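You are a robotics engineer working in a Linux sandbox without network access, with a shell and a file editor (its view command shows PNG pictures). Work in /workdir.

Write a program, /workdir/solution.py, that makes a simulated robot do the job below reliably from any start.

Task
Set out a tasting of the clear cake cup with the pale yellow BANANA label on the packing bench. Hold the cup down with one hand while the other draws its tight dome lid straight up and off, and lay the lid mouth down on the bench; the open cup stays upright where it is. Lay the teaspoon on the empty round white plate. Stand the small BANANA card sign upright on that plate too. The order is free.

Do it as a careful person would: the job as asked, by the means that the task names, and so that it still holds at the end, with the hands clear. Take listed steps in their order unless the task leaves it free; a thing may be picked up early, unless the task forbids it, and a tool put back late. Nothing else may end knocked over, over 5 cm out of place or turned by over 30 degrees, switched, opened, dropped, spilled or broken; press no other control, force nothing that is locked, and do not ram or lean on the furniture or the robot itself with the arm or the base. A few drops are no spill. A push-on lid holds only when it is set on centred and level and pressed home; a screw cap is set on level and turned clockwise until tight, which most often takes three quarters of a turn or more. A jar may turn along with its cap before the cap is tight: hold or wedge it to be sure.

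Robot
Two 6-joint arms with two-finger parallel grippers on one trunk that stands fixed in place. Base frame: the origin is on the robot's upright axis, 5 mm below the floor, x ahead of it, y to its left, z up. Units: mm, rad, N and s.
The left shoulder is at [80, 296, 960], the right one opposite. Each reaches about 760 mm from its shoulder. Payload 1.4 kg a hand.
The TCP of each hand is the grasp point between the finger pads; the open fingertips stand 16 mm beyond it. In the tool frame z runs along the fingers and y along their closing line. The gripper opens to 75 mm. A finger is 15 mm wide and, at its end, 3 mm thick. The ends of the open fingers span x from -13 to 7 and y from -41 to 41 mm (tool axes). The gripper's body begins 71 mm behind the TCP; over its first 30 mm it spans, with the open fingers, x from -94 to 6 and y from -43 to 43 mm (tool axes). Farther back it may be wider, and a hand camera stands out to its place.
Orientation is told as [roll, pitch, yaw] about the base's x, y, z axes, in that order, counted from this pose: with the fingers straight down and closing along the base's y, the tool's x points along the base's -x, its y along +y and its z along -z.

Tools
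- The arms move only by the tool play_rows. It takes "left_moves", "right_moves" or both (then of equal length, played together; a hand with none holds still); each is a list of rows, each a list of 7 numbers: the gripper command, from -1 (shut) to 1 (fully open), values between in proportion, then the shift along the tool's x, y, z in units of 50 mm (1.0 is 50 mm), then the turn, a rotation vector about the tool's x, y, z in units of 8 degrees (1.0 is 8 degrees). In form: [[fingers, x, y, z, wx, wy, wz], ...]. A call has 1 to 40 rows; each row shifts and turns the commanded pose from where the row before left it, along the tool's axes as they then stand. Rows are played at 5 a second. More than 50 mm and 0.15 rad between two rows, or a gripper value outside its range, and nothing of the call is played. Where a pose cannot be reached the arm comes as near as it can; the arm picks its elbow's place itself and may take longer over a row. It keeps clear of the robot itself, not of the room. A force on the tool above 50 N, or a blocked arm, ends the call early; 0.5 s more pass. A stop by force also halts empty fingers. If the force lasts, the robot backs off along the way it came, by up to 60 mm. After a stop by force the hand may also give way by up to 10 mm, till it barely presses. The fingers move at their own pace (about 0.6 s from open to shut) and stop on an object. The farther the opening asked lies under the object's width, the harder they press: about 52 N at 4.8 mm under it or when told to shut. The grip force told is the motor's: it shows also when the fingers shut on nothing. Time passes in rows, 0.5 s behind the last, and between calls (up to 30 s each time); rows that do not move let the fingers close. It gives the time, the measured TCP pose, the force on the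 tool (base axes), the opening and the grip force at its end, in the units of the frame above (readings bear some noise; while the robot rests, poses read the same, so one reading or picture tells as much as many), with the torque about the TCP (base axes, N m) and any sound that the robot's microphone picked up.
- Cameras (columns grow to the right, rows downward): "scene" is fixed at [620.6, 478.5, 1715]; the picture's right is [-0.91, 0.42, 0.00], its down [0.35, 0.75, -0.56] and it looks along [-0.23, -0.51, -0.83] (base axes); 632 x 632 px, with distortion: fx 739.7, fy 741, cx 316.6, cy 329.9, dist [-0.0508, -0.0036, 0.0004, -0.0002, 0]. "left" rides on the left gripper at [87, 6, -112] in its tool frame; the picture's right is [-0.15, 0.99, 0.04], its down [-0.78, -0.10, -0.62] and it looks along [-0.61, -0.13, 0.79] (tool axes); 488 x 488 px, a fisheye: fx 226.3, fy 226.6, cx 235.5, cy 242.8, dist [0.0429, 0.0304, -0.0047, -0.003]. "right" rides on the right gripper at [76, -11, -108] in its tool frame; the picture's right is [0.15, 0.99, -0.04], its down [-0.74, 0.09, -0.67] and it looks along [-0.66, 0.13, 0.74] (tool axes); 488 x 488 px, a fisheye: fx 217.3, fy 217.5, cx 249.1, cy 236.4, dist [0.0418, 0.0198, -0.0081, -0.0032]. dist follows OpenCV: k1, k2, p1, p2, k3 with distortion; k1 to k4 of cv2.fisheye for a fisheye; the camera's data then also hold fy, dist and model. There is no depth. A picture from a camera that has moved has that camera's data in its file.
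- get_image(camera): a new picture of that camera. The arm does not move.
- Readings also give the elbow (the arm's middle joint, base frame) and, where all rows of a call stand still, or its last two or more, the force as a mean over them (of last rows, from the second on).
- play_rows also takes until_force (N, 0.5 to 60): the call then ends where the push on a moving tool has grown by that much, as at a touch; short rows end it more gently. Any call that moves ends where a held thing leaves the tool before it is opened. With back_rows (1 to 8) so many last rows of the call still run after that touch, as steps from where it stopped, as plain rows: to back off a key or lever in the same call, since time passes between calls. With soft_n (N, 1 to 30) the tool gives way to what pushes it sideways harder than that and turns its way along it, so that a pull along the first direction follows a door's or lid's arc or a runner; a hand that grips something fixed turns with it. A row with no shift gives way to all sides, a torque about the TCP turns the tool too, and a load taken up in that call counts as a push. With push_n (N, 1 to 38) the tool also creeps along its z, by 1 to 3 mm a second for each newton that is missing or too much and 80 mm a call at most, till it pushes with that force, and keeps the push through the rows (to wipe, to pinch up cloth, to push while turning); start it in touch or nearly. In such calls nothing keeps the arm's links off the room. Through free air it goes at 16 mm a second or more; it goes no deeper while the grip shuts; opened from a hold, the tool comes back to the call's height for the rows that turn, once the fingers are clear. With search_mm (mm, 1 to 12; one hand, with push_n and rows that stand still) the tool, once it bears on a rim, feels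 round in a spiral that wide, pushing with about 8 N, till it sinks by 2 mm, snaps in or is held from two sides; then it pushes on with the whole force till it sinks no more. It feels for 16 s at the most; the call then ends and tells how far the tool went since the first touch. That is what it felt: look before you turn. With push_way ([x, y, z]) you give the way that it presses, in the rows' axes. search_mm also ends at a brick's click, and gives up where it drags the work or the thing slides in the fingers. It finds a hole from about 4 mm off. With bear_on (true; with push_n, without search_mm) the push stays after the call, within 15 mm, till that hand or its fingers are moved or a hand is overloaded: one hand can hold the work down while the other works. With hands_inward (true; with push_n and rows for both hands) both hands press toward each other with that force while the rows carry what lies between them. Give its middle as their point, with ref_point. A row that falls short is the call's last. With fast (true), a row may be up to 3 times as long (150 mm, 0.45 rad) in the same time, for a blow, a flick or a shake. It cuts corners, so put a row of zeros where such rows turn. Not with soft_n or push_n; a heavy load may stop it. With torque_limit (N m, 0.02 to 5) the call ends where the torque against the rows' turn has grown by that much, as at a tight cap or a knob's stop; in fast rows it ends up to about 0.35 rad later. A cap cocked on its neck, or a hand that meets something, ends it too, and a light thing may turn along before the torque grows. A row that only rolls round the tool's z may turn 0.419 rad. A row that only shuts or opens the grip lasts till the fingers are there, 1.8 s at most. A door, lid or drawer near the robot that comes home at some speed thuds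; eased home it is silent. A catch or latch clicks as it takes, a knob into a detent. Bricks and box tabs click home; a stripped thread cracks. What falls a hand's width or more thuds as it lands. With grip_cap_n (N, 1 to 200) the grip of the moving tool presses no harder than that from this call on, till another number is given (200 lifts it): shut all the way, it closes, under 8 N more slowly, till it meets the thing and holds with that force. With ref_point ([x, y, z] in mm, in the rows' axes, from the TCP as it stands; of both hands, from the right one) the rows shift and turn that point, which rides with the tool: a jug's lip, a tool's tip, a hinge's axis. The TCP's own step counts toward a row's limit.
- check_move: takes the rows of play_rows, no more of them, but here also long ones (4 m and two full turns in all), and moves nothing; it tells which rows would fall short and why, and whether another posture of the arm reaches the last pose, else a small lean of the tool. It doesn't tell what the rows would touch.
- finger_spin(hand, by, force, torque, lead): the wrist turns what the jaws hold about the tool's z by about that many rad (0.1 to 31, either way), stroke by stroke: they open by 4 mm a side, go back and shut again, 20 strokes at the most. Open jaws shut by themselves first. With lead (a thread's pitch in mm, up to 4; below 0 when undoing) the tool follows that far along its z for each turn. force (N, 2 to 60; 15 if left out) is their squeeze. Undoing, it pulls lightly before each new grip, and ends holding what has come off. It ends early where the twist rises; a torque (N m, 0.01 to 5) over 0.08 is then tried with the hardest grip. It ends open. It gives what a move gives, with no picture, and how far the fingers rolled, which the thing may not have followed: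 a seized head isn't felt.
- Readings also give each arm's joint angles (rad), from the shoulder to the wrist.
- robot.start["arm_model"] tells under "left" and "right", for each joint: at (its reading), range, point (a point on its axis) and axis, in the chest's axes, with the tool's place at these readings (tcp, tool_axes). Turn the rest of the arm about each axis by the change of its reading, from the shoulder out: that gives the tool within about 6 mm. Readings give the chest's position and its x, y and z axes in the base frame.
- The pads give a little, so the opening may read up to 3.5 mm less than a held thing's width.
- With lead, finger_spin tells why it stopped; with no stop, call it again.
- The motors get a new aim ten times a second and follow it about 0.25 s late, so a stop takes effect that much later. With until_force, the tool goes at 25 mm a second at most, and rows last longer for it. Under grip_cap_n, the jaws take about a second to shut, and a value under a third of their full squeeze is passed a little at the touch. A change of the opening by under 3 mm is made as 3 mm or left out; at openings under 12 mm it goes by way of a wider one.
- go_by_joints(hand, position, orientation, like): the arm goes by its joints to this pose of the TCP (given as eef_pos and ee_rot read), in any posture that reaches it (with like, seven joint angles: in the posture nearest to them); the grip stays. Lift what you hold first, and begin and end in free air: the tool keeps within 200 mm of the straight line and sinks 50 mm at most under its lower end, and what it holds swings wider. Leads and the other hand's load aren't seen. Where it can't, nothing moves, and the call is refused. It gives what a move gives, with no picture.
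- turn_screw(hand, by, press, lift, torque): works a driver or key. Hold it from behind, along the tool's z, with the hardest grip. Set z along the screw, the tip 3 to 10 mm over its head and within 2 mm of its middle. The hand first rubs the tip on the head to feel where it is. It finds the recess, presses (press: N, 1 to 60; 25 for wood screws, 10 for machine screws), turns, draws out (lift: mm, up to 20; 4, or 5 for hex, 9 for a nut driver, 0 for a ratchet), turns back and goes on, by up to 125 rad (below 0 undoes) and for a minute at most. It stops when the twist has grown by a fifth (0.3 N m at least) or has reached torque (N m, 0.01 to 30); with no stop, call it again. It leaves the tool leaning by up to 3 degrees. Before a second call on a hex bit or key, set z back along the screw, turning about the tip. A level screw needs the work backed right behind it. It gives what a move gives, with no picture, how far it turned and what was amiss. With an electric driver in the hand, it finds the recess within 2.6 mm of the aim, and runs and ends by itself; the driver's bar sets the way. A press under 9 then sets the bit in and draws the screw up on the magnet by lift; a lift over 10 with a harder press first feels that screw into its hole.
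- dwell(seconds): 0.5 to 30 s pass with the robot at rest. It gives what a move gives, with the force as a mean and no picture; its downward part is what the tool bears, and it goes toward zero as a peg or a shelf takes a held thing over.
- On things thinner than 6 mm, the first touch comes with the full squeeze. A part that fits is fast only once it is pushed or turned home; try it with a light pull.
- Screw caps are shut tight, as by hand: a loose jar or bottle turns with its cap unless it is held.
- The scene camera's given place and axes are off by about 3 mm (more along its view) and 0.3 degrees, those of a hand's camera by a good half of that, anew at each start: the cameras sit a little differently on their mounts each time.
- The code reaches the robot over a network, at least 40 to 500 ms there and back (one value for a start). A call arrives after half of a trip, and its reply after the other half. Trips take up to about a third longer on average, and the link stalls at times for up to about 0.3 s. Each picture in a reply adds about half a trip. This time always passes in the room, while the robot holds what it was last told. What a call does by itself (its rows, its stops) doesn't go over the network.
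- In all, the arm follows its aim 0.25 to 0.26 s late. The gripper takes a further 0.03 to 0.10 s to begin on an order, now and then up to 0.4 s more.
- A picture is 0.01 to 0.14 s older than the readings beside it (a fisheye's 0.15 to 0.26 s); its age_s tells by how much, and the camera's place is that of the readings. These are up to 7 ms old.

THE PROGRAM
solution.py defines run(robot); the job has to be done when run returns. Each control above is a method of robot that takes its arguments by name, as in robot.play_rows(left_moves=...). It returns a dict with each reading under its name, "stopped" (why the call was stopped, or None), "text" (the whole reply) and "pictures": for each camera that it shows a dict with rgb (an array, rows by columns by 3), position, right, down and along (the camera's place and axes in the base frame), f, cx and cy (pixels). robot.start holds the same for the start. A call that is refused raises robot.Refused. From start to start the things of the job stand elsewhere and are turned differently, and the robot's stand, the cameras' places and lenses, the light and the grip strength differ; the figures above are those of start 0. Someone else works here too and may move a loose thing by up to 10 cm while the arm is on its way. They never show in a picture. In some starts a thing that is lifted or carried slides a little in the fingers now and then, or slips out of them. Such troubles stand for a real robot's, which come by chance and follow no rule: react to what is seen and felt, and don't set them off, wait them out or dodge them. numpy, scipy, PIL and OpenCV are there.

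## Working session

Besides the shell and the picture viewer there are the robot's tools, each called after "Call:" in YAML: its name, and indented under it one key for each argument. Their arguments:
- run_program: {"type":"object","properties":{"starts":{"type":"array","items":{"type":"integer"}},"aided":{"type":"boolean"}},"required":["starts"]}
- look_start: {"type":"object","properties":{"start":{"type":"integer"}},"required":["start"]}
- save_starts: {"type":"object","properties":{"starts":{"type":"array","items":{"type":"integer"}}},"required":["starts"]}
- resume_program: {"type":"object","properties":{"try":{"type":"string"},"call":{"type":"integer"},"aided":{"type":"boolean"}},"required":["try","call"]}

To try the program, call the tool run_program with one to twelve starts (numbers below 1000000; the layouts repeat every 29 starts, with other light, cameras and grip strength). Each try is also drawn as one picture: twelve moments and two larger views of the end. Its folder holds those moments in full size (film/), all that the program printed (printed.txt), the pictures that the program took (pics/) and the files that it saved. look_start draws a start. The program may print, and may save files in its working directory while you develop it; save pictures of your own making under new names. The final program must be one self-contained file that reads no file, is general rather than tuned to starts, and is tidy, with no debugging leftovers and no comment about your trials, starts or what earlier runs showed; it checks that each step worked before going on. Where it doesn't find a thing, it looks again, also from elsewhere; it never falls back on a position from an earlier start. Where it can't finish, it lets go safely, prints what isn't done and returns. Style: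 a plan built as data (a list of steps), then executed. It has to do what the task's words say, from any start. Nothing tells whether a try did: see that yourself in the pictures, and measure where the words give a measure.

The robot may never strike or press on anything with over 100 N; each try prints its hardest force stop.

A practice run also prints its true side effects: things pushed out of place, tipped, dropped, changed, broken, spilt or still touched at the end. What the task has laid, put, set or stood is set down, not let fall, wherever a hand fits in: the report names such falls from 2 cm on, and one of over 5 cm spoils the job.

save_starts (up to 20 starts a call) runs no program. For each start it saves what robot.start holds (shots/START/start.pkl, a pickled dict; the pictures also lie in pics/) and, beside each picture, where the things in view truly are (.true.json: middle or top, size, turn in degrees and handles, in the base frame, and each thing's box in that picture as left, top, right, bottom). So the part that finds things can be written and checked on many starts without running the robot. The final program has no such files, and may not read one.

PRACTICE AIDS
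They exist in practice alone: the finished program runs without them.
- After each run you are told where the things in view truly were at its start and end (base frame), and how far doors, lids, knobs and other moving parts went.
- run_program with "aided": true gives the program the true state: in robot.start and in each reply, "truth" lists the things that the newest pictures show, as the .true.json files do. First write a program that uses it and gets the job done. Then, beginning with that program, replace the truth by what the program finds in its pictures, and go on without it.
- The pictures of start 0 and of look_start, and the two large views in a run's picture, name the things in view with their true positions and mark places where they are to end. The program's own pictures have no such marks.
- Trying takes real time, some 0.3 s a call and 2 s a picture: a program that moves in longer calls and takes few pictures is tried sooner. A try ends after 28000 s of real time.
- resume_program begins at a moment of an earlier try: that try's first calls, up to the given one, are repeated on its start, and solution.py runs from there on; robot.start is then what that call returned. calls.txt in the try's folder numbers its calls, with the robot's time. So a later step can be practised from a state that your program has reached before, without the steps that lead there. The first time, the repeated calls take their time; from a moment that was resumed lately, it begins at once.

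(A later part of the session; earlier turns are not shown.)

View /workdir/dev/z.png

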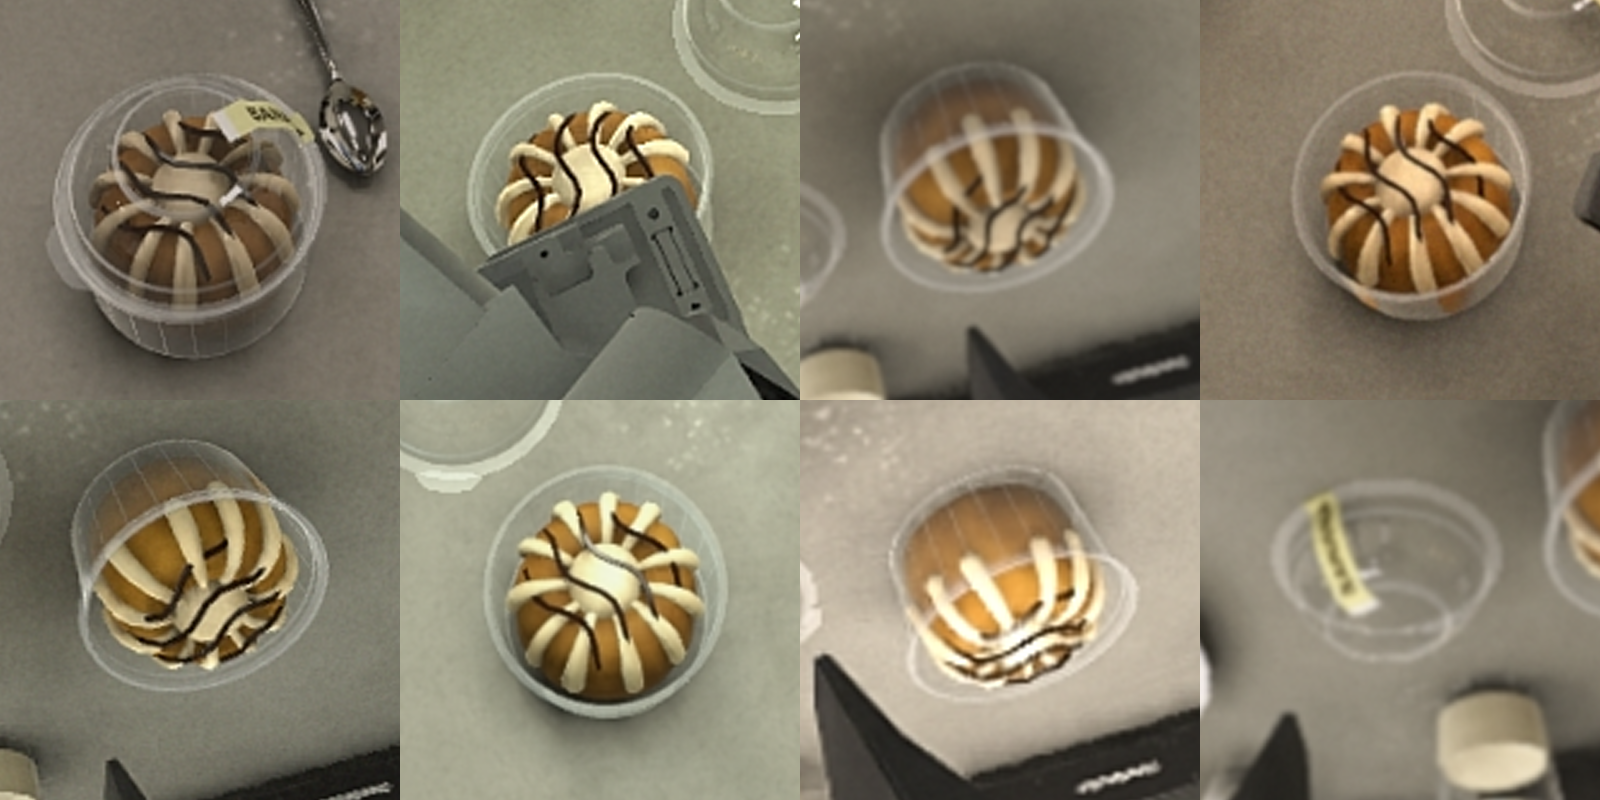

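```bash
cd /workdir && ls && wc -l src/* && cat dev/mk.sh && cat src/00_head.py src/10_geometry.py src/20_camera.py
```

```text
__pycache__
dev
pics
runs
shots
solution.py
src
start0
   11 src/00_head.py
  195 src/10_geometry.py
   95 src/20_camera.py
  118 src/30_fit.py
  158 src/35_shapes.py
   86 src/40_find.py
  155 src/50_arms.py
   66 src/60_bench.py
  106 src/65_survey.py
   86 src/70_transfer.py
   81 src/75_handle.py
   92 src/80_lid.py
  154 src/85_open.py
   59 src/90_plan.py
 1462 total
#!/bin/bash
# usage: mk.sh [experiment.py]
cd /workdir
if [ -n "$1" ]; then cat src/[0-9]*.py dev/dbg.py dev/$1 > solution.py; else cat src/[0-9]*.py > solution.py; fi
python3 -m py_compile solution.py && wc -l solution.py
"""Set out a tasting: spoon onto the plate, lid off the banana cake cup, sign onto the plate."""
from collections import namedtuple
from contextlib import suppress
from copy import copy
from dataclasses import dataclass
from functools import partial
from typing import Callable

import cv2
import numpy as np
from scipy.spatial.transform import Rotation


# ---------------------------------------------------------------- geometry

UP = np.array([0.0, 0.0, 1.0])


def norm(v):
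    return np.linalg.norm(v, axis=-1)


def unit(v):
    return np.asarray(v, float) / (norm(v)[..., None] + 1e-12)


def heading(degrees):
    a = np.radians(degrees)
    return np.stack([np.cos(a), np.sin(a), np.zeros_like(a)], -1)


def azimuth(v):
    return np.degrees(np.arctan2(v[..., 1], v[..., 0]))


def wrap(degrees):
    return (degrees + 180) % 360 - 180


def turn(axis, degrees):
    """Rotation matrices about the axis 'x', 'y' or 'z'."""
    a = np.radians(degrees)
    i, j, k = {'x': (0, 1, 2), 'y': (1, 2, 0), 'z': (2, 0, 1)}[axis]
    m = np.zeros(np.shape(a) + (3, 3))
    m[..., i, i] = 1
    m[..., j, j] = m[..., k, k] = np.cos(a)
    m[..., k, j] = np.sin(a)
    m[..., j, k] = -np.sin(a)
    return m


def from_rotvec(v):
    return Rotation.from_rotvec(v).as_matrix()


def to_rotvec(m):
    return Rotation.from_matrix(m).as_rotvec()


def vector(x, y, z):
    return np.stack(np.broadcast_arrays(x, y, z), -1).astype(float)


def combinations(*values):
    return [g.ravel() for g in np.meshgrid(*values, indexing='ij')]


class Pose:
    """A rigid placement, or an array of them: position p and axes R (in columns)."""

    def __init__(self, p=(0, 0, 0), R=np.eye(3)):
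        shape = np.broadcast_shapes(np.shape(p)[:-1], np.shape(R)[:-2])
        self.p = np.broadcast_to(p, shape + (3,)).astype(float)
        self.R = np.broadcast_to(R, shape + (3, 3)).astype(float)

    def __matmul__(self, other):
        return Pose(self.p + (self.R @ other.p[..., None])[..., 0], self.R @ other.R)

    def __getitem__(self, index):
        return Pose(self.p[index], self.R[index])

    def inverse(self):
        back = np.swapaxes(self.R, -1, -2)
        return Pose(-(back @ self.p[..., None])[..., 0], back)

    def place(self, points):
        """Points given in this pose's axes, told in the outer frame."""
        if np.ndim(points) == 1:
            return self.p + self.R @ np.asarray(points, float)
        return self.p[..., None, :] + points @ np.swapaxes(self.R, -1, -2)

    def shifted(self, v):
        return Pose(self.p + v, self.R)

    def raised(self, mm):
        return self.shifted(UP * mm)

    def toward(self, other, share):
        swing = to_rotvec(self.R.T @ other.R)
        return Pose(self.p + share * (other.p - self.p), self.R @ from_rotvec(share * swing))

    def gap(self, other):
        """Distance (mm) and angle (degrees) to another pose."""
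        return norm(other.p - self.p), np.degrees(norm(to_rotvec(self.R.T @ other.R)))

    @property
    def yaw(self):
        return azimuth(self.R[..., 0])

    @property
    def tilt(self):
        return np.degrees(np.arccos(np.clip(self.R[..., 2, 2], -1, 1)))


def upright(p, yaw=0.0):
    return Pose(p, turn('z', yaw))


# ---------------------------------------------------------------- the arms' kinematics

SHOULDER = {'left': np.array([60.0, 300.0, 960.0]), 'right': np.array([60.0, -300.0, 960.0])}
SHOULDER_OUT, UPPER_ARM, FOREARM, WRIST_LINK = 20.0, 264.0, 252.2, 73.9
FOREARM_KINK = 13.76
WRIST_TO_TCP = np.array([44.0, 0.0, 166.3])
LEVEL_AHEAD = np.array([[0.0, 0.0, 1.0], [0.0, 1.0, 0.0], [-1.0, 0.0, 0.0]])
# Joints, in degrees and alike for both arms: swing, shoulder, elbow bend, wrist pitch, yaw, roll.
JOINT_MIN = np.array([-120.0, -60.0, 8.0, -87.0, -86.0, -117.0])
JOINT_MAX = np.array([120.0, 117.0, 155.0, 87.0, 86.0, 117.0])
JOINT_STIFFNESS = np.array([80.0, 80.0, 80.0, 12.0, 12.0, 12.0]) * 1e3  # N mm / rad


def pointing(toward, down, roll=0.0):
    """Tool axes with the fingers toward an azimuth and below level; roll 0 has the camera underneath."""
    return turn('z', toward) @ turn('y', down) @ turn('x', roll) @ LEVEL_AHEAD


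def tool_pose(side, joints):
    swing, shoulder, bend, pitch, yaw, roll = np.moveaxis(np.asarray(joints, float), -1, 0)
    slopes = shoulder - 90, shoulder - 90 + bend, shoulder - 90 + bend + FOREARM_KINK + pitch
    links = list(zip((UPPER_ARM, FOREARM, WRIST_LINK), np.radians(slopes)))
    out = SHOULDER_OUT + sum(length * np.cos(a) for length, a in links)
    drop = sum(length * np.sin(a) for length, a in links)
    axes = turn('y', slopes[2]) @ turn('z', yaw) @ turn('x', roll) @ LEVEL_AHEAD
    return upright(SHOULDER[side], swing) @ Pose(vector(out, 0, -drop), axes) @ Pose(WRIST_TO_TCP)


def joints_for(side, pose):
    """Joint angles for tool poses; beyond the arm's length the elbow's bend comes out negative."""
    wrist = pose.p - pose.R @ WRIST_TO_TCP - SHOULDER[side]
    swing = azimuth(wrist)
    m = turn('z', -swing) @ pose.R @ LEVEL_AHEAD.T
    slope = np.arctan2(-m[..., 2, 0], m[..., 0, 0])
    yaw = np.arcsin(np.clip(m[..., 1, 0], -1, 1))
    roll = np.arctan2(-m[..., 1, 2], m[..., 1, 1])
    out = norm(wrist[..., :2]) - SHOULDER_OUT - WRIST_LINK * np.cos(slope)
    rise = wrist[..., 2] + WRIST_LINK * np.sin(slope)
    span = np.hypot(out, rise)
    bend = np.arccos(np.clip((span ** 2 - UPPER_ARM ** 2 - FOREARM ** 2) / (2 * UPPER_ARM * FOREARM), -1, 1))
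    upper = -np.arctan2(rise, out) - np.arctan2(FOREARM * np.sin(bend), UPPER_ARM + FOREARM * np.cos(bend))
    upper, bend, slope, yaw, roll = np.degrees([upper, bend, slope, yaw, roll])
    beyond = np.maximum(span - UPPER_ARM - FOREARM, 0)
    return np.stack([swing, upper + 90, bend - beyond, slope - upper - bend - FOREARM_KINK, yaw, roll], -1)


def slack(side, pose):
    """Degrees to spare at the tightest joint; negative where the pose is out of reach."""
    joints = joints_for(side, pose)
    return np.minimum(joints - JOINT_MIN, JOINT_MAX - joints).min(-1)


def within_limits(joints):
    straight = max(JOINT_MIN[2] - max(joints[2], 0), 0)
    return np.clip(joints - straight * np.array([0, 0.5, 0, 0.5, 0, 0]), JOINT_MIN, JOINT_MAX)


def reachable(side, pose):
    return tool_pose(side, within_limits(joints_for(side, pose)))


def jacobian(side, joints):
    """The TCP's shift (mm) and turn (rad) for a radian of each joint, in columns."""
    here, nudged = tool_pose(side, joints), tool_pose(side, joints + np.degrees(1e-4) * np.eye(6))
    return np.c_[nudged.p - here.p, to_rotvec(nudged.R @ here.R.T)].T / 1e-4


def straining(side, pose, force, moment=(0, 0, 0)):
    """The aim with which the soft joints, at rest in a pose, exert this force and moment at the TCP."""
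    joints = joints_for(side, pose)
    twist = np.degrees(np.r_[force, moment] @ jacobian(side, joints) / JOINT_STIFFNESS)
    return tool_pose(side, within_limits(joints + twist))


def hand_parts(opening):
    """Points on the two fingers, the gripper's body, the wrist and the camera, in tool axes."""
    sections = (16, -13, 3), (-2, -25, 11), (-20, -42, 19), (-38, -85, 27), (-55, -88, 28)
    finger = np.array([(x, opening / 2 + y, z) for z, back, thickness in sections
                       for x in np.linspace(back, 7, 2 + (7 - back) // 25) for y in (0, thickness)])
    body = vector(*combinations((-94, -44, 6), (-43, 0, 43), (-71, -101)))
    around, back = combinations(np.arange(0, 360, 45), (-135, -175))
    wrist = vector(-44, 0, back) + 33 * heading(around)
    camera = vector(*combinations((70, 98), (-20, 20), (-126, -102)))
    return [finger, finger * (1, -1, 1), body, wrist, camera]


def hand_points(opening):
    return np.concatenate(hand_parts(opening))


# ---------------------------------------------------------------- pictures

def blur(image, sigma):
    return cv2.GaussianBlur(image.astype(np.float32), (0, 0), sigma)


def disc(radius):
    size = 2 * int(round(radius)) + 1
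    return cv2.getStructuringElement(cv2.MORPH_ELLIPSE, (size, size))


def sample(image, pixels):
    shape = pixels.shape[:-1]
    at = pixels.astype(np.float32).reshape(-1, shape[-1], 2)
    values = cv2.remap(image, at[..., 0], at[..., 1], cv2.INTER_LINEAR, borderMode=cv2.BORDER_REPLICATE)
    return values.reshape(shape + image.shape[2:])


def picture_layers(rgb):
    colours = np.log(blur(rgb, 0.7) + 12)
    light, (red, green, blue) = colours.mean(-1), cv2.split(colours)
    background = np.log(cv2.medianBlur(rgb, 53).astype(np.float32) + 12)
    unlike = np.tanh((np.abs(colours - background).mean(-1) / 0.3) ** 2)
    busy = np.tanh((cv2.morphologyEx(blur(light, 0.6), cv2.MORPH_GRADIENT, disc(1)) / 0.25) ** 2)
    return {'light': light, 'green': green, 'blue': blue, 'warm': red - blue, 'yellow': 2 * green - 1.5 * blue,
            'lemon': 3.5 * green - 2.5 * red - blue, 'unlike': cv2.morphologyEx(unlike, cv2.MORPH_CLOSE, disc(3)),
            'busy': cv2.erode(cv2.dilate(busy, disc(4)), disc(5))}


class View:
    """One picture, its camera's geometry, and the layers in which things are sought."""

    def __init__(self, picture):
        self.rgb = np.ascontiguousarray(picture['rgb'], np.uint8)
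        axes = np.array([picture['right'], picture['down'], picture['along']]).T
        self.camera = Pose(picture['position'], Rotation.from_matrix(axes).as_matrix())
        self.focal = np.array([picture['f'], picture.get('fy', picture['f'])])
        self.centre = np.array([picture['cx'], picture['cy']])
        self.lens = np.array(picture.get('dist', np.zeros(5)))
        self.fisheye = picture.get('model') == 'fisheye'
        self.layers = picture_layers(self.rgb)
        self.unhidden = np.zeros(self.rgb.shape[:2], np.float32)
        self.unhidden[3:-3, 3:-3] = 1
        if self.fisheye:
            self.unhidden *= cv2.erode((blur(self.rgb.max(-1), 1) > 9).astype(np.uint8), disc(5))

    def pixels(self, points):
        seen = (points - self.camera.p) @ self.camera.R
        k = self.lens
        if self.fisheye:
            radius = norm(seen[..., :2]) + 1e-9
            angle = np.arctan2(radius, seen[..., 2])
            stretch = np.polyval([k[3], k[2], k[1], k[0], 1], np.minimum(angle ** 2, 1.9))
            flat = seen[..., :2] * (angle * stretch / radius)[..., None]
        else:
            flat = seen[..., :2] / np.maximum(seen[..., 2:], 1)
            square = np.minimum(np.sum(flat ** 2, -1, keepdims=True), 1.5)
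            skew = np.array([k[3], k[2]])
            flat = flat * (np.polyval([k[4], k[1], k[0], 1], square) + 2 * (flat @ skew)[..., None]) + square * skew
        return flat * self.focal + self.centre

    def cells(self, points):
        cells = np.clip(self.pixels(points).round(), 0, np.array(self.unhidden.shape[::-1]) - 1).astype(int)
        return cells[..., 1], cells[..., 0]

    def at(self, image, points):
        return image[self.cells(points)]

    def outline(self, points):
        return cv2.convexHull(np.clip(self.pixels(points), -3000, 3000).round().astype(np.int32))

    def hide(self, points, margin=3):
        """Marks the part of the picture that a convex body covers."""
        if np.max((points - self.camera.p) @ self.camera.R[:, 2]) > 0:
            hull = self.outline(points)
            cv2.fillConvexPoly(self.unhidden, hull, 0)
            cv2.polylines(self.unhidden, [hull], True, 0, 2 * margin + 1)

    def without(self, solids):
        view = copy(self)
        view.unhidden = self.unhidden.copy()
        for points in solids:
            view.hide(points)
        return view

    def shows(self, places):
        """Whether things at these places would be in plain sight, and large enough to be told."""
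        return (norm(places - self.camera.p) < 2.4 * self.focal[0]) & (self.at(self.unhidden, places + UP * 20) > 0)

    def grounded(self, pose, level):
        """The upright pose at this level that lies on the same line of sight."""
        ray = pose.p - self.camera.p
        return upright(pose.p + ray * (level - pose.p[2]) / ray[2], pose.yaw)
```

```bash
cd /workdir && cat src/30_fit.py src/35_shapes.py
```

```text
# ---------------------------------------------------------------- fitting a shape's edges to a picture

# An edge shows in one layer as a 'step' (lighter inside), a 'border' (lighter on either side) or a 'ridge'.
Edge = namedtuple('Edge', 'points tangents layer kind contrast weight')
# Quality is the share of the shape's edges that the picture bears out beyond chance; parts tells it for each edge.
Sighting = namedtuple('Sighting', 'pose quality parts')


def lathe(*profile):
    return np.concatenate([radius * heading(np.arange(0, 360, 5)) + UP * z for radius, z in profile])


def along(line, step):
    """Evenly spaced points on a polyline, and its tangents there."""
    lengths = np.r_[0, np.cumsum(norm(np.diff(line, axis=0)))]
    marks = np.arange(step / 2, lengths[-1], step) + np.array([[-step / 3], [0], [step / 3]])
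    before, points, after = np.stack([np.interp(marks, lengths, axis) for axis in np.transpose(line)], -1)
    return points, unit(after - before)


def around(loop, step):
    return along(np.r_[loop, loop[:1]], step)


def flattened(points, eye):
    ahead = unit(UP * 30 - eye)
    across = unit(np.cross((0.01, 0.02, 1), ahead))
    seen = (points - eye) @ np.c_[across, np.cross(ahead, across), ahead]
    return (1000 * seen[:, :2] / np.maximum(seen[:, 2:], 1)).astype(np.float32)


def silhouette(solid, eye, step):
    return around(solid[cv2.convexHull(flattened(solid, eye), returnPoints=False)[:, 0]], step)


def beside(solid, eye, points, tangents):
    """The part of an edge that lies outside a convex solid's silhouette."""
    hull = cv2.convexHull(flattened(solid, eye))
    keep = np.array([cv2.pointPolygonTest(hull, spot.tolist(), True) < -8 for spot in flattened(points, eye)])
    return points[keep], tangents[keep]


def edge_peaks(view, edge, pixels, normals, span):
    """How well the picture shows this kind of edge along each normal, in half pixels up to `span` either way."""
    lines = pixels[:, None] + np.arange(-span - 3, span + 3.1, 0.5)[:, None] * normals[:, None]
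    sideways = (normals[:, ::-1] * (-1, 1))[:, None]
    values = np.mean([sample(view.layers[edge.layer], lines + k * sideways) for k in (-1.3, 0, 1.3)], 0)
    if edge.kind == 'ridge':
        signal = values[:, 5:-5] - np.maximum(values[:, :-10], values[:, 10:])
    else:
        signal = values[:, 3:-7] - values[:, 7:-3]
    signal = (np.abs(signal) if edge.kind == 'border' else signal) / edge.contrast
    middle = signal[:, 1:-1]
    peaks = (middle >= signal[:, :-2]) & (middle > signal[:, 2:]) & (middle > 0)
    return peaks * middle ** 2 / (1 + middle ** 2) * sample(view.unhidden, lines[:, 6:-6])


def widened(peaks, width):
    wide = peaks.copy()
    for k in range(1, min(int(2.5 * width) + 1, peaks.shape[1])):
        fade = np.exp(-0.5 * (k / width) ** 2)
        np.maximum(wide[:, k:], peaks[:, :-k] * fade, out=wide[:, k:])
        np.maximum(wide[:, :-k], peaks[:, k:] * fade, out=wide[:, :-k])
    wide[:, [0, -1]] = 0
    return wide


def pixel_spread(slopes, covariance):
    return np.median(np.sqrt(np.sum(slopes @ covariance * slopes, 1)))


def best_change(peaks, weights, slopes, covariance, penalty):
    """Cross-entropy search for the small change of pose that lays the most edge points on peaks."""
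    dice = np.random.default_rng(0)
    mean, (count, length) = np.zeros(6), peaks.shape
    for _ in range(14):
        table = widened(peaks, max(1.4, 0.7 * pixel_spread(slopes, covariance)))
        trials = mean + dice.standard_normal((500, 6)) @ np.linalg.cholesky(covariance).T
        trials[0] = mean
        columns = 2 * trials @ slopes.T + (length - 1) / 2
        support = sample(table, np.stack(np.broadcast_arrays(columns, np.arange(count)), -1))
        best = trials[np.argsort(penalty(trials) - support @ weights)[:50]]
        scatter = best - (0.6 * best.mean(0) + 0.4 * mean)
        mean, covariance = best.mean(0), scatter.T @ scatter / len(best) + 0.05 * covariance
    return mean, support[0] - table[:, [1, 2, -3, -2]].mean(1)


def fit(view, shape, pose, shift=7.0, lean=2.0, spin=6.0):
    """Refines a pose, known to about so many mm and degrees, on the edges that `shape(eye)` predicts."""
    sway = np.r_[np.cross(np.eye(3), pose.p - view.camera.p).T, np.eye(3)] * (0.04 if view.fisheye else 0.005)
    prior = np.diag(np.r_[shift, shift, min(shift, 7), np.radians([lean, lean, spin])] ** 2) + sway @ sway.T
    stiffness, total = np.linalg.inv(prior), np.zeros(6)

    def penalty(changes):
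        return 0.5 * np.sum((changes + total) @ stiffness * (changes + total), 1)

    for narrowing in (1, 0.3, 0.12):
        edges = shape(pose.inverse().place(view.camera.p))
        owner = np.repeat(np.arange(len(edges)), [len(edge.points) for edge in edges])
        points = pose.place(np.concatenate([edge.points for edge in edges]))
        tangents = np.concatenate([edge.tangents for edge in edges]) @ pose.R.T
        pixels = view.pixels(points)
        normals = unit(view.pixels(points + 0.1 * tangents) - pixels)[:, ::-1] * (1, -1)
        drift = np.sum((view.pixels(points + 0.1 * np.eye(3)[:, None]) - pixels) * normals, -1).T / 0.1
        slopes = np.c_[drift, np.cross(points - pose.p, drift)]
        span = int(np.clip(2.5 * narrowing * pixel_spread(slopes, prior), 8, 60))
        peaks = np.concatenate([edge_peaks(view, edges[k], pixels[owner == k], normals[owner == k], span)
                                for k in np.unique(owner)]).astype(np.float32)
        weights = np.array([edge.weight for edge in edges])[owner]
        change, support = best_change(peaks, weights, slopes, prior * narrowing ** 2, penalty)
        pose = Pose(pose.p + change[:3], from_rotvec(change[3:]) @ pose.R)
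        total += change
    shown = sample(view.unhidden, pixels)
    quality = support @ weights / max(shown @ weights, 0.5 * weights.sum())
    parts = np.bincount(owner, support, len(edges)) / np.maximum(np.bincount(owner, shown, len(edges)), 6)
    return Sighting(pose, quality, parts)


# ---------------------------------------------------------------- the things' shapes, with their origins underneath

# The cup's x points to the label. The lid's shape is told in the cup's axes.
LID_MOUTH, CAKE_TOP, LID_TOP, LID_RADIUS = 57.0, 64.0, 93.0, 55.5
CUP_WALL = lathe((44.5, 0), (46.5, 2), (49.8, 56))
CUP_RIM = lathe((53, 55), (53, 56.5))
FLANGE = lathe((54, 54.8), (54, 58.8), (53, 59.8))
CAKE = lathe((37.6, 4), (39.8, 12), (40, 35), (37.5, 50), (30.6, 60), (22, 64))
LABEL = vector((17, 27, 36, 43.5, 48, 50.7), -1.3, (94.8, 94.8, 88, 80, 71, 63))
MIRROR = np.array([1, -1, 1])

PLATE_RADIUS, PLATE_HEIGHT, PLATE_FLOOR = 100.0, 20.0, 9.0
PLATE_RIM = lathe((PLATE_RADIUS, PLATE_HEIGHT - 1))

# The spoon's x points to its bowl.
SPOON_BOWL = lathe((1, 9.5), (0.97, 7.5), (0.8, 3.5), (0.4, 0.5)) * (22.5, 14.2, 1) + (47, 0, 0)
SPOON_SIDE = vector((22, 10, -10, -40, -62, -70), (1.5, 1.5, 2.3, 3.4, 4, 2), (10.2, 12.5, 9.2, 3.5, 3, 3))
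SPOON_HANDLE = np.r_[SPOON_SIDE * MIRROR, SPOON_SIDE[::-1]]
SPOON_OUTLINE = np.r_[SPOON_HANDLE, heading(np.arange(160, -161, -20)) * (22.5, 14.2, 0) + (47, 0, 9)]

# The sign's card runs along its x and leans back, toward its y, over the foot.
SIGN_LEAN = 15.5
SIGN_CARD = vector((-43.5, -43.5, 43.5, 43.5), (-13, 0, 0, -13), (3, 49, 49, 3))
SIGN_FOOT = vector((-43.5, -43.5, 43.5, 43.5), (-13, 14.5, 14.5, -13), 3)


def lid_edges(eye):
    return [Edge(*around(lathe((28, 92.4)), 4), 'blue', 'ridge', 0.04, 0.6),
            Edge(*silhouette(FLANGE, eye, 4), 'blue', 'step', 0.05, 1.0)]


def open_cup_edges(eye, rim=CUP_RIM):
    return [Edge(*silhouette(rim, eye, 4), 'blue', 'step', 0.05, 1.0),
            Edge(*beside(rim, eye, *silhouette(CUP_WALL, eye, 4)), 'blue', 'step', 0.05, 1.0),
            Edge(*silhouette(CAKE, eye, 4), 'warm', 'step', 0.15, 0.6)]


def cup_edges(eye):
    return lid_edges(eye)[:1] + open_cup_edges(eye, FLANGE)


def plate_edges(eye):
    return [Edge(*silhouette(PLATE_RIM, eye, 5), 'light', 'step', 0.1, 1.0)]


def spoon_edges(eye):
    outline = np.concatenate([silhouette(SPOON_BOWL, eye, 2.2), beside(SPOON_BOWL, eye, *along(SPOON_HANDLE, 3.5))], 1)
    return [Edge(*outline, 'unlike', 'step', 0.25, 0.5), Edge(*outline, 'busy', 'step', 0.25, 0.6),
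            Edge(*outline, 'light', 'border', 0.15, 0.4)]


def sign_edges(eye):
    edges = []
    for a, b, weight in zip(SIGN_CARD, SIGN_CARD[1:], (0.7, 1.0, 0.7)):
        points, tangents = along(np.array([a, b]), 3)
        half = 1.9 * unit(np.cross(b - a, eye - a))
        edges.append(Edge(np.r_[points + half, points - half], np.r_[-tangents, tangents], 'blue', 'step', 0.06, weight))
    return edges + [Edge(*along(SIGN_CARD[[0, 3]], 3), 'blue', 'border', 0.06, 0.7),
                    Edge(*beside(SIGN_CARD, eye, *along(SIGN_FOOT, 3)), 'blue', 'border', 0.04, 0.7)]


def surroundings(view, layer, pose):
    return np.median(view.at(view.layers[layer], pose.place(lathe((60, 0), (80, 0)))))


def stands_out(view, layer, pose, points, percentile=50):
    """How much more of a layer these points of a thing show than its surroundings."""
    return np.percentile(view.at(view.layers[layer], pose.place(points)), percentile) - surroundings(view, layer, pose)


def ramp(value, low, high):
    return np.clip((value - low) / (high - low), 0, 1)


def label_scores(view, pose, turns):
    """For each further turn of the lid: how much the label's place looks like a light, lemon strip."""
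    middle, tangents = along(LABEL, 1.5)
    poses = pose @ upright((0, 0, 0), turns)
    sight = unit(poses.inverse().place(view.camera.p)[:, None] - middle)
    facing = np.abs(np.sum(np.cross(tangents, (0, 1, 0)) * sight, -1)) + 0.1

    def strips(layer, *offsets):
        values = [sample(view.layers[layer], view.pixels(poses.place(middle + (0, y, 0)))) for y in offsets]
        return np.array(values) - surroundings(view, layer, pose)

    margins = strips('green', -5.5, 5.5).min(0)
    contrast = np.clip(margins - strips('green', -9.5, 9.5).mean(0), -0.15, 0.15)
    lemon = np.maximum(strips('lemon', -5, -2, 2, 5), 0).mean(0)
    return np.average(np.maximum(margins, -0.15) + contrast + 2 * lemon, 1, facing)


def turned_to_label(views, thing, pose):
    turns = np.arange(360)
    scores = sum(label_scores(view, thing.fit(view, pose, 6).pose, turns) for view in views if view.shows(pose.p))
    return pose @ upright((0, 0, 0), turns[np.argmax(scores)])


def label_colours(view, pose):
    return ramp(label_scores(view, pose, np.arange(0, 360, 4)).max(), 0.05, 0.25)


def cake_colours(view, pose):
    return ramp(stands_out(view, 'warm', pose, lathe((15, 35), (30, 35)), 70), 0.1, 0.25)


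def cup_colours(view, pose):
    return cake_colours(view, pose) * label_colours(view, pose)


def plate_colours(view, pose):
    light = view.at(view.layers['light'], pose.place(np.array([lathe((80, 15)), lathe((130, 0))])))
    return ramp(np.median(light[0] - light[1]), 0.03, 0.12)


def spoon_colours(view, pose):
    bowl = lathe((0.2, 8), (0.5, 8), (0.8, 8)) * (22.5, 14.2, 1) + (47, 0, 0)
    dark, bright = stands_out(view, 'light', pose, bowl, (15, 95))
    colourless = ramp(stands_out(view, 'warm', pose, bowl, 70), 0.3, 0.15)
    return ramp(dark, -0.2, -0.5) * ramp(bright - dark, 0.15, 0.45) * colourless


def sign_colours(view, pose):
    """The card is yellow from the front and plain from behind, and its rim is light."""
    x, z = combinations(np.arange(-36, 37, 8), (8, 16, 24, 32))
    front = -turn('x', -SIGN_LEAN)[:, 1] @ unit(pose.inverse().place(view.camera.p) - SIGN_CARD.mean(0))
    yellow = stands_out(view, 'warm', pose, vector(x, (z - 49) * np.tan(np.radians(SIGN_LEAN)), z), 65)
    face = ramp(yellow, 0.05, 0.2) if front > 0.15 else ramp(yellow, 0.25, 0.1) if front < 0 else 1
    return face * ramp(stands_out(view, 'light', pose, along(SIGN_CARD[1:3], 3)[0], 25), -0.9, -0.3)


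@dataclass(eq=False)
class Thing:
    name: str
    shape: Callable  # the edges that it shows to an eye, given in its own axes
    colours: Callable  # how well the colours in a view bear out a pose, from 0 to 1
    solid: np.ndarray
    sketch: list  # a few edges that look alike from every side
    yaws: np.ndarray
    least_quality: float

    def fit(self, view, pose, shift):
        return fit(view, self.shape, pose, shift, spin=6 if len(self.yaws) > 1 else 0.1)


CUP = Thing('banana cake cup', cup_edges, cup_colours, lathe((46, 0), (LID_RADIUS, 58), (46, 78), (28, LID_TOP)),
            [Edge(*around(lathe((54, 57))[::-1], 24), 'blue', 'step', 0.04, 1.0),
             Edge(*around(lathe((39, 35))[::-1], 24), 'warm', 'step', 0.1, 1.5)], np.zeros(1), 0.2)
OPEN_CUP = Thing('open cup', open_cup_edges, cake_colours, lathe((46, 0), (53, 56), (30, CAKE_TOP)), CUP.sketch, np.zeros(1), 0.2)
LID = Thing('lid', lid_edges, label_colours, lathe((LID_RADIUS, 57), (46, 78), (28, LID_TOP)), CUP.sketch[:1], np.zeros(1), 0.2)
PLATE = Thing('plate', plate_edges, plate_colours, lathe((95, 0), (PLATE_RADIUS + 2, PLATE_HEIGHT)),
              [Edge(*around(PLATE_RIM[::-1], 16), 'light', 'step', 0.1, 1.0)], np.zeros(1), 0.45)
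SPOON = Thing('teaspoon', spoon_edges, spoon_colours, SPOON_OUTLINE,
              [Edge(*around(SPOON_OUTLINE, 11), 'unlike', 'step', 0.2, 1.0)], np.arange(0, 360, 8), 0.2)
SIGN = Thing('sign', sign_edges, sign_colours, np.r_[SIGN_CARD, SIGN_FOOT],
             [Edge(*along(SIGN_CARD, 11), 'blue', 'ridge', 0.03, 1.0),
              Edge(*around(SIGN_CARD, 13), 'yellow', 'border', 0.04, 1.0)], np.arange(0, 360, 10), 0.2)
```

```bash
cd /workdir && cat src/40_find.py src/60_bench.py src/65_survey.py
```

```text
# ---------------------------------------------------------------- finding things in a picture

def bare_surface(view, places):
    """The pixels that show the light, even surface on which most of these places lie."""
    light = blur(np.log(cv2.medianBlur(view.rgb, 5).mean(-1) + 12), 1)
    even = (cv2.morphologyEx(light, cv2.MORPH_GRADIENT, disc(2)) < 0.085) & (view.unhidden > 0)
    count, regions = cv2.connectedComponents(cv2.erode(even.astype(np.uint8), disc(2)), connectivity=4)
    hits = view.at(regions, places)
    sizes = np.bincount(hits, minlength=count) * (np.arange(count) > 0)
    shades = np.bincount(hits, view.at(light, places), count) / np.maximum(np.bincount(hits, minlength=count), 1)
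    main = np.argmax(sizes * np.exp(shades))
    alike = (sizes > 0.1 * sizes[main]) & (np.abs(shades - shades[main]) < 0.25)
    return cv2.dilate(alike[regions].astype(np.float32), disc(3))


def edge_maps(view, edge, tolerance):
    """For 16 directions of its normal: how well this kind of edge shows near each pixel, beyond the clutter there."""
    column, row = np.meshgrid(*[np.arange(-8.0, 9.0)] * 2)
    maps = []
    for x, y, _ in heading(np.arange(16) * 22.5):
        across, lengthwise = x * column + y * row, x * row - y * column
        bells = [np.exp(-0.5 * ((across - offset) / 0.7) ** 2 - 0.5 * (lengthwise / 3) ** 2)
                 for offset in ((0, -3, 3) if edge.kind == 'ridge' else (-1.5, 1.5))]
        inside, *outside = [cv2.filter2D(view.layers[edge.layer], -1, bell / bell.sum()) for bell in bells]
        signal = (inside - np.max(outside, 0)) / edge.contrast
        signal = (signal if edge.kind == 'border' else np.maximum(signal, 0)) ** 2
        maps.append(cv2.dilate(signal / (1 + signal) * view.unhidden, disc(tolerance)))
    return np.array(maps) - 0.5 * blur(np.mean(maps, 0), 2 * tolerance)


def likely_poses(view, thing, places, calm):
    """For each yaw, the few distinct places at which the thing's sketch suits the picture best, with scores."""
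    scores = np.zeros((len(thing.yaws), len(places)))
    slopes = np.moveaxis(view.pixels(places + np.eye(3)[:, None]) - view.pixels(places), 0, 1)
    for edge in thing.sketch:
        maps = edge_maps(view, edge, 3)
        for score, axes in zip(scores, turn('z', thing.yaws)):
            direction = np.round(azimuth(edge.tangents @ axes.T @ slopes) / 22.5 - 4).astype(int) % 16
            row, column = view.cells(places[:, None] + edge.points @ axes.T)
            score += edge.weight * calm * maps[direction, row, column].sum(1)
    for score, yaw in zip(scores, thing.yaws):
        for _ in range(5):
            if score.max(initial=0) > 0:
                place = places[np.argmax(score)]
                yield score.max(), upright(place, yaw)
                score[norm(places - place) < 40] = 0


def foreground(view, bare):
    """The pixels within the bare surface's bounds that show something else."""
    bounds = np.zeros(bare.shape, np.uint8)
    if bare.any():
        cv2.fillConvexPoly(bounds, cv2.convexHull(cv2.findNonZero(bare)), 1)
    light = blur(view.layers['light'], 0.8)
    lines = cv2.morphologyEx(light, cv2.MORPH_GRADIENT, disc(1)) > 0.06
    return np.argwhere(cv2.erode(bounds * view.unhidden, disc(3)) * (bare == 0) * lines)[:, ::-1]


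def explained(view, thing, pose, clutter):
    """The share of the foreground in and near the thing's outline that lies within it."""
    corners = view.outline(pose.place(thing.solid))[:, 0]
    outward = unit(np.roll(corners, -1, 0) - corners)[:, ::-1] * (1, -1)
    clutter = clutter[np.all((clutter > corners.min(0) - 25) & (clutter < corners.max(0) + 25), 1)]
    outside = (clutter @ outward.T - np.sum(corners * outward, 1)).max(1)
    return (np.sum(outside < 4) + 20) / (np.sum(outside < 25) + 20)


def search(view, thing, places):
    """Sightings of a thing that may stand at any of these places, the best first."""
    places = places[view.shows(places)]
    bare = bare_surface(view, places)
    clutter, calm = np.zeros((0, 2)), np.ones(len(places))
    if thing is not PLATE:
        ring = view.cells(places[:, None] + lathe((75, 10))[::3])
        clutter, calm = foreground(view, bare), bare[ring].sum(1) / (view.unhidden[ring].sum(1) + 2)

    def trust(pose):
        return thing.colours(view, pose) * explained(view, thing, pose, clutter)

    guesses = sorted(likely_poses(view, thing, places[calm > 0.25], calm[calm > 0.25] ** 0.5),
                     key=lambda guess: -guess[0] * (trust(guess[1]) + 0.1))
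    sightings = [thing.fit(view, pose, 4) for _, pose in guesses[:10]]
    sightings = [sighting._replace(quality=sighting.quality * trust(sighting.pose)) for sighting in sightings]
    return sorted(sightings, key=lambda sighting: -sighting.quality)


# ---------------------------------------------------------------- what is known of the bench

MAP_CORNER, MAP_SHAPE, CELL = np.array([200.0, -750.0]), (110, 225), 6.0
USUAL_LEVEL, CLUTTER_HEIGHT = 900.0, 110.0


def map_cells(points):
    cells = np.clip(((points[..., :2] - MAP_CORNER) / CELL).round(), 0, np.array(MAP_SHAPE) - 1).astype(np.int32)
    return cells[..., 0], cells[..., 1]


def footprint(points):
    hull = cv2.convexHull(np.stack(map_cells(points)[::-1], -1))
    return cv2.fillConvexPoly(np.zeros(MAP_SHAPE, np.float32), hull, 1)


class Bench:
    """The height of the top, the poses of the things of the job, and maps of what is bare and what is cluttered."""

    def __init__(self):
        self.level = USUAL_LEVEL
        self.poses = {}
        self.lid_is_off = False
        self.cup_nudged = 0.0
        self.bare = np.zeros(MAP_SHAPE, np.float32)
        self.cluttered = np.zeros(MAP_SHAPE, np.float32)

    @property
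    def places(self):
        x, y = np.indices(MAP_SHAPE) * CELL + MAP_CORNER[:, None, None]
        return vector(x, y, self.level)

    def places_in_reach(self):
        places = self.places
        nearest = np.min([norm(places - shoulder) for shoulder in SHOULDER.values()], 0)
        return places[(nearest < 720) & (places[..., 0] > 280)]

    def over_plate(self, points):
        return norm((points - self.poses[PLATE].p)[..., :2]) < PLATE_RADIUS

    def skyline(self, margin, ignored=()):
        """A function that tells the height of whatever stands within `margin` of points, over the top."""
        heights = CLUTTER_HEIGHT * self.cluttered
        for thing, pose in self.poses.items():
            if thing not in ignored:
                solid = pose.place(thing.solid)
                heights = np.maximum(heights, footprint(solid) * (solid[:, 2].max() - self.level))
        heights = cv2.dilate(heights, disc(margin / CELL))
        return lambda points: heights[map_cells(points)]

    def high_road(self, points):
        return self.level + CLUTTER_HEIGHT

    def low_road(self, points):
        return self.level + 40 + self.skyline(25)(points)

    def crowding(self, points, ignored=()):
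        """A cost for each set of points that grows as they come near other things."""
        cost = 0
        for margin, weight in ((0, 80), (12, 40), (24, 15), (36, 5)):
            heights = self.skyline(margin, ignored)(points)
            depth = np.where(heights > 0, self.level + heights + margin / 2 - points[..., 2], 0)
            cost = cost + weight * ramp(depth.max(-1), 0, 10)
        return cost


# ---------------------------------------------------------------- surveying the bench

SURE, LIKELY = 0.5, 0.25
# For the left and the right hand: where they wait out of the scene camera's way, and from where they look.
PARKED = {'left': Pose((380, 330, 1130), pointing(-20, 57)), 'right': Pose((380, -330, 1130), pointing(20, 57))}
LOOKOUTS = [(Pose((465, 170, 1075), pointing(-15, 64)), Pose((445, -270, 1075), pointing(15, 64))),
            (Pose((520, 290, 1090), pointing(-35, 68)), Pose((500, -170, 1090), pointing(-15, 68))),
            (Pose((430, 90, 1060), pointing(10, 60)), Pose((480, -400, 1060), pointing(45, 64)))]


def look_around(body, bench, lookouts):
    for arm in body.arms:
        arm.opening = FULL_OPENING
        arm.travel(PARKED[arm.side], bench.high_road)
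    views = [body.view('scene')]
    for arm, pose in zip(body.arms, lookouts):
        arm.travel(pose, bench.high_road)
        views.append(arm.view())
        arm.travel(PARKED[arm.side], bench.high_road)
    return views


def line_up(views, bench):
    """Finds the plate and the top's height, and turns the hands' views so that they agree on them.

    Returns the views that have a free sight of the plate.
    """
    plates = {view: seen for view in views for seen in search(view, PLATE, bench.places_in_reach())[:1]
              if seen.quality > PLATE.least_quality}
    if not plates:
        raise Setback('the plate is not to be seen')
    middle = next(iter(plates.values())).pose.p
    for view, (pose, *_) in plates.items():
        if view.fisheye:
            eye = view.camera.p
            swing, _ = Rotation.align_vectors([unit(middle - eye), UP], [unit(pose.p - eye), pose.R[:, 2]])
            view.camera = Pose(middle + swing.apply(eye - pose.p), swing.as_matrix() @ view.camera.R)
    bench.level, bench.poses[PLATE] = middle[2], upright(middle)
    return [view for view, seen in plates.items() if view.fisheye or seen.quality > 0.75]


def chart(views, bench):
    """Maps the bare top, and as clutter whatever else lies behind its front edge and is not a thing of the job."""
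    plate, bench.bare = bench.poses[PLATE], np.zeros(MAP_SHAPE, np.float32)
    for view in views:
        view = view.without([plate.place(PLATE.solid)])
        places = bench.places_in_reach()
        bare = bare_surface(view, places[view.shows(places) & (np.abs(places - plate.p)[:, 0] < 120)])
        bench.bare = np.maximum(bench.bare, view.at(bare, bench.places) * view.shows(bench.places))
    known = sum(cv2.dilate(footprint(pose.place(thing.solid)), disc(5)) for thing, pose in bench.poses.items())
    others = np.maximum.accumulate(bench.bare) * (bench.bare + known == 0)
    bench.cluttered = cv2.morphologyEx(others, cv2.MORPH_OPEN, disc(3))


def resting_level(bench, thing, place):
    return bench.level + PLATE_FLOOR * bench.over_plate(place) - LID_MOUTH * (thing is LID)


def confirm(views, bench, thing, pose):
    """The sum of what all views bear out of a thing at about this pose, and its pose in the best of them."""
    sightings = [Sighting(pose, 0.0, None)]
    for view in views:
        if view.shows(pose.place(thing.solid.mean(0))):
            seen = thing.fit(view, pose, 7)
            sightings.append(Sighting(view.grounded(seen.pose, resting_level(bench, thing, pose.p)),
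                                      seen.quality * thing.colours(view, seen.pose), None))
    best = max(sightings, key=lambda seen: seen.quality)
    return best._replace(quality=sum(seen.quality for seen in sightings), parts=[round(s.quality, 2) for s in sightings[1:]])


def candidates(views, bench, thing):
    """Sightings of a thing anywhere on the top or on the plate."""
    places = bench.places_in_reach()
    on_plate = bench.over_plate(places)
    others = {other: pose.place(other.solid) for other, pose in bench.poses.items() if other is not thing}
    for view in views:
        for region, hidden in ((places[~on_plate], others), (places[on_plate], others.keys() - {PLATE})):
            region[:, 2] = resting_level(bench, thing, region)
            for seen in search(view.without(others[other] for other in hidden), thing, region)[:3]:
                if seen.quality > 0.08:
                    pose = view.grounded(seen.pose, region[0, 2])
                    echo = confirm([other for other in views if other is not view], bench, thing, pose)
                    yield Sighting(pose, seen.quality + 0.7 * echo.quality, (views.index(view), round(seen.quality, 2), echo.parts))


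def locate(views, bench, thing):
    """Notes where a thing is now, if it is to be seen."""
    seen = [confirm(views, bench, thing, bench.poses.pop(thing))] if thing in bench.poses else []
    if not seen or seen[0].quality < SURE:
        seen += candidates(views, bench, thing)
    best = max(seen, key=lambda sighting: sighting.quality, default=None)
    if best and best.quality > LIKELY:
        bench.poses[thing] = best.pose


def survey(body, bench, lookouts):
    """Brings what is known of the bench up to date."""
    views = look_around(body, bench, lookouts)
    unblocked = line_up(views, bench)
    for thing in (*((OPEN_CUP, LID) if bench.lid_is_off else (CUP,)), SPOON, SIGN):
        locate(views, bench, thing)
    for thing in bench.poses.keys() & {CUP, LID}:
        bench.poses[thing] = turned_to_label(views, thing, bench.poses[thing])
    chart(unblocked, bench)
```

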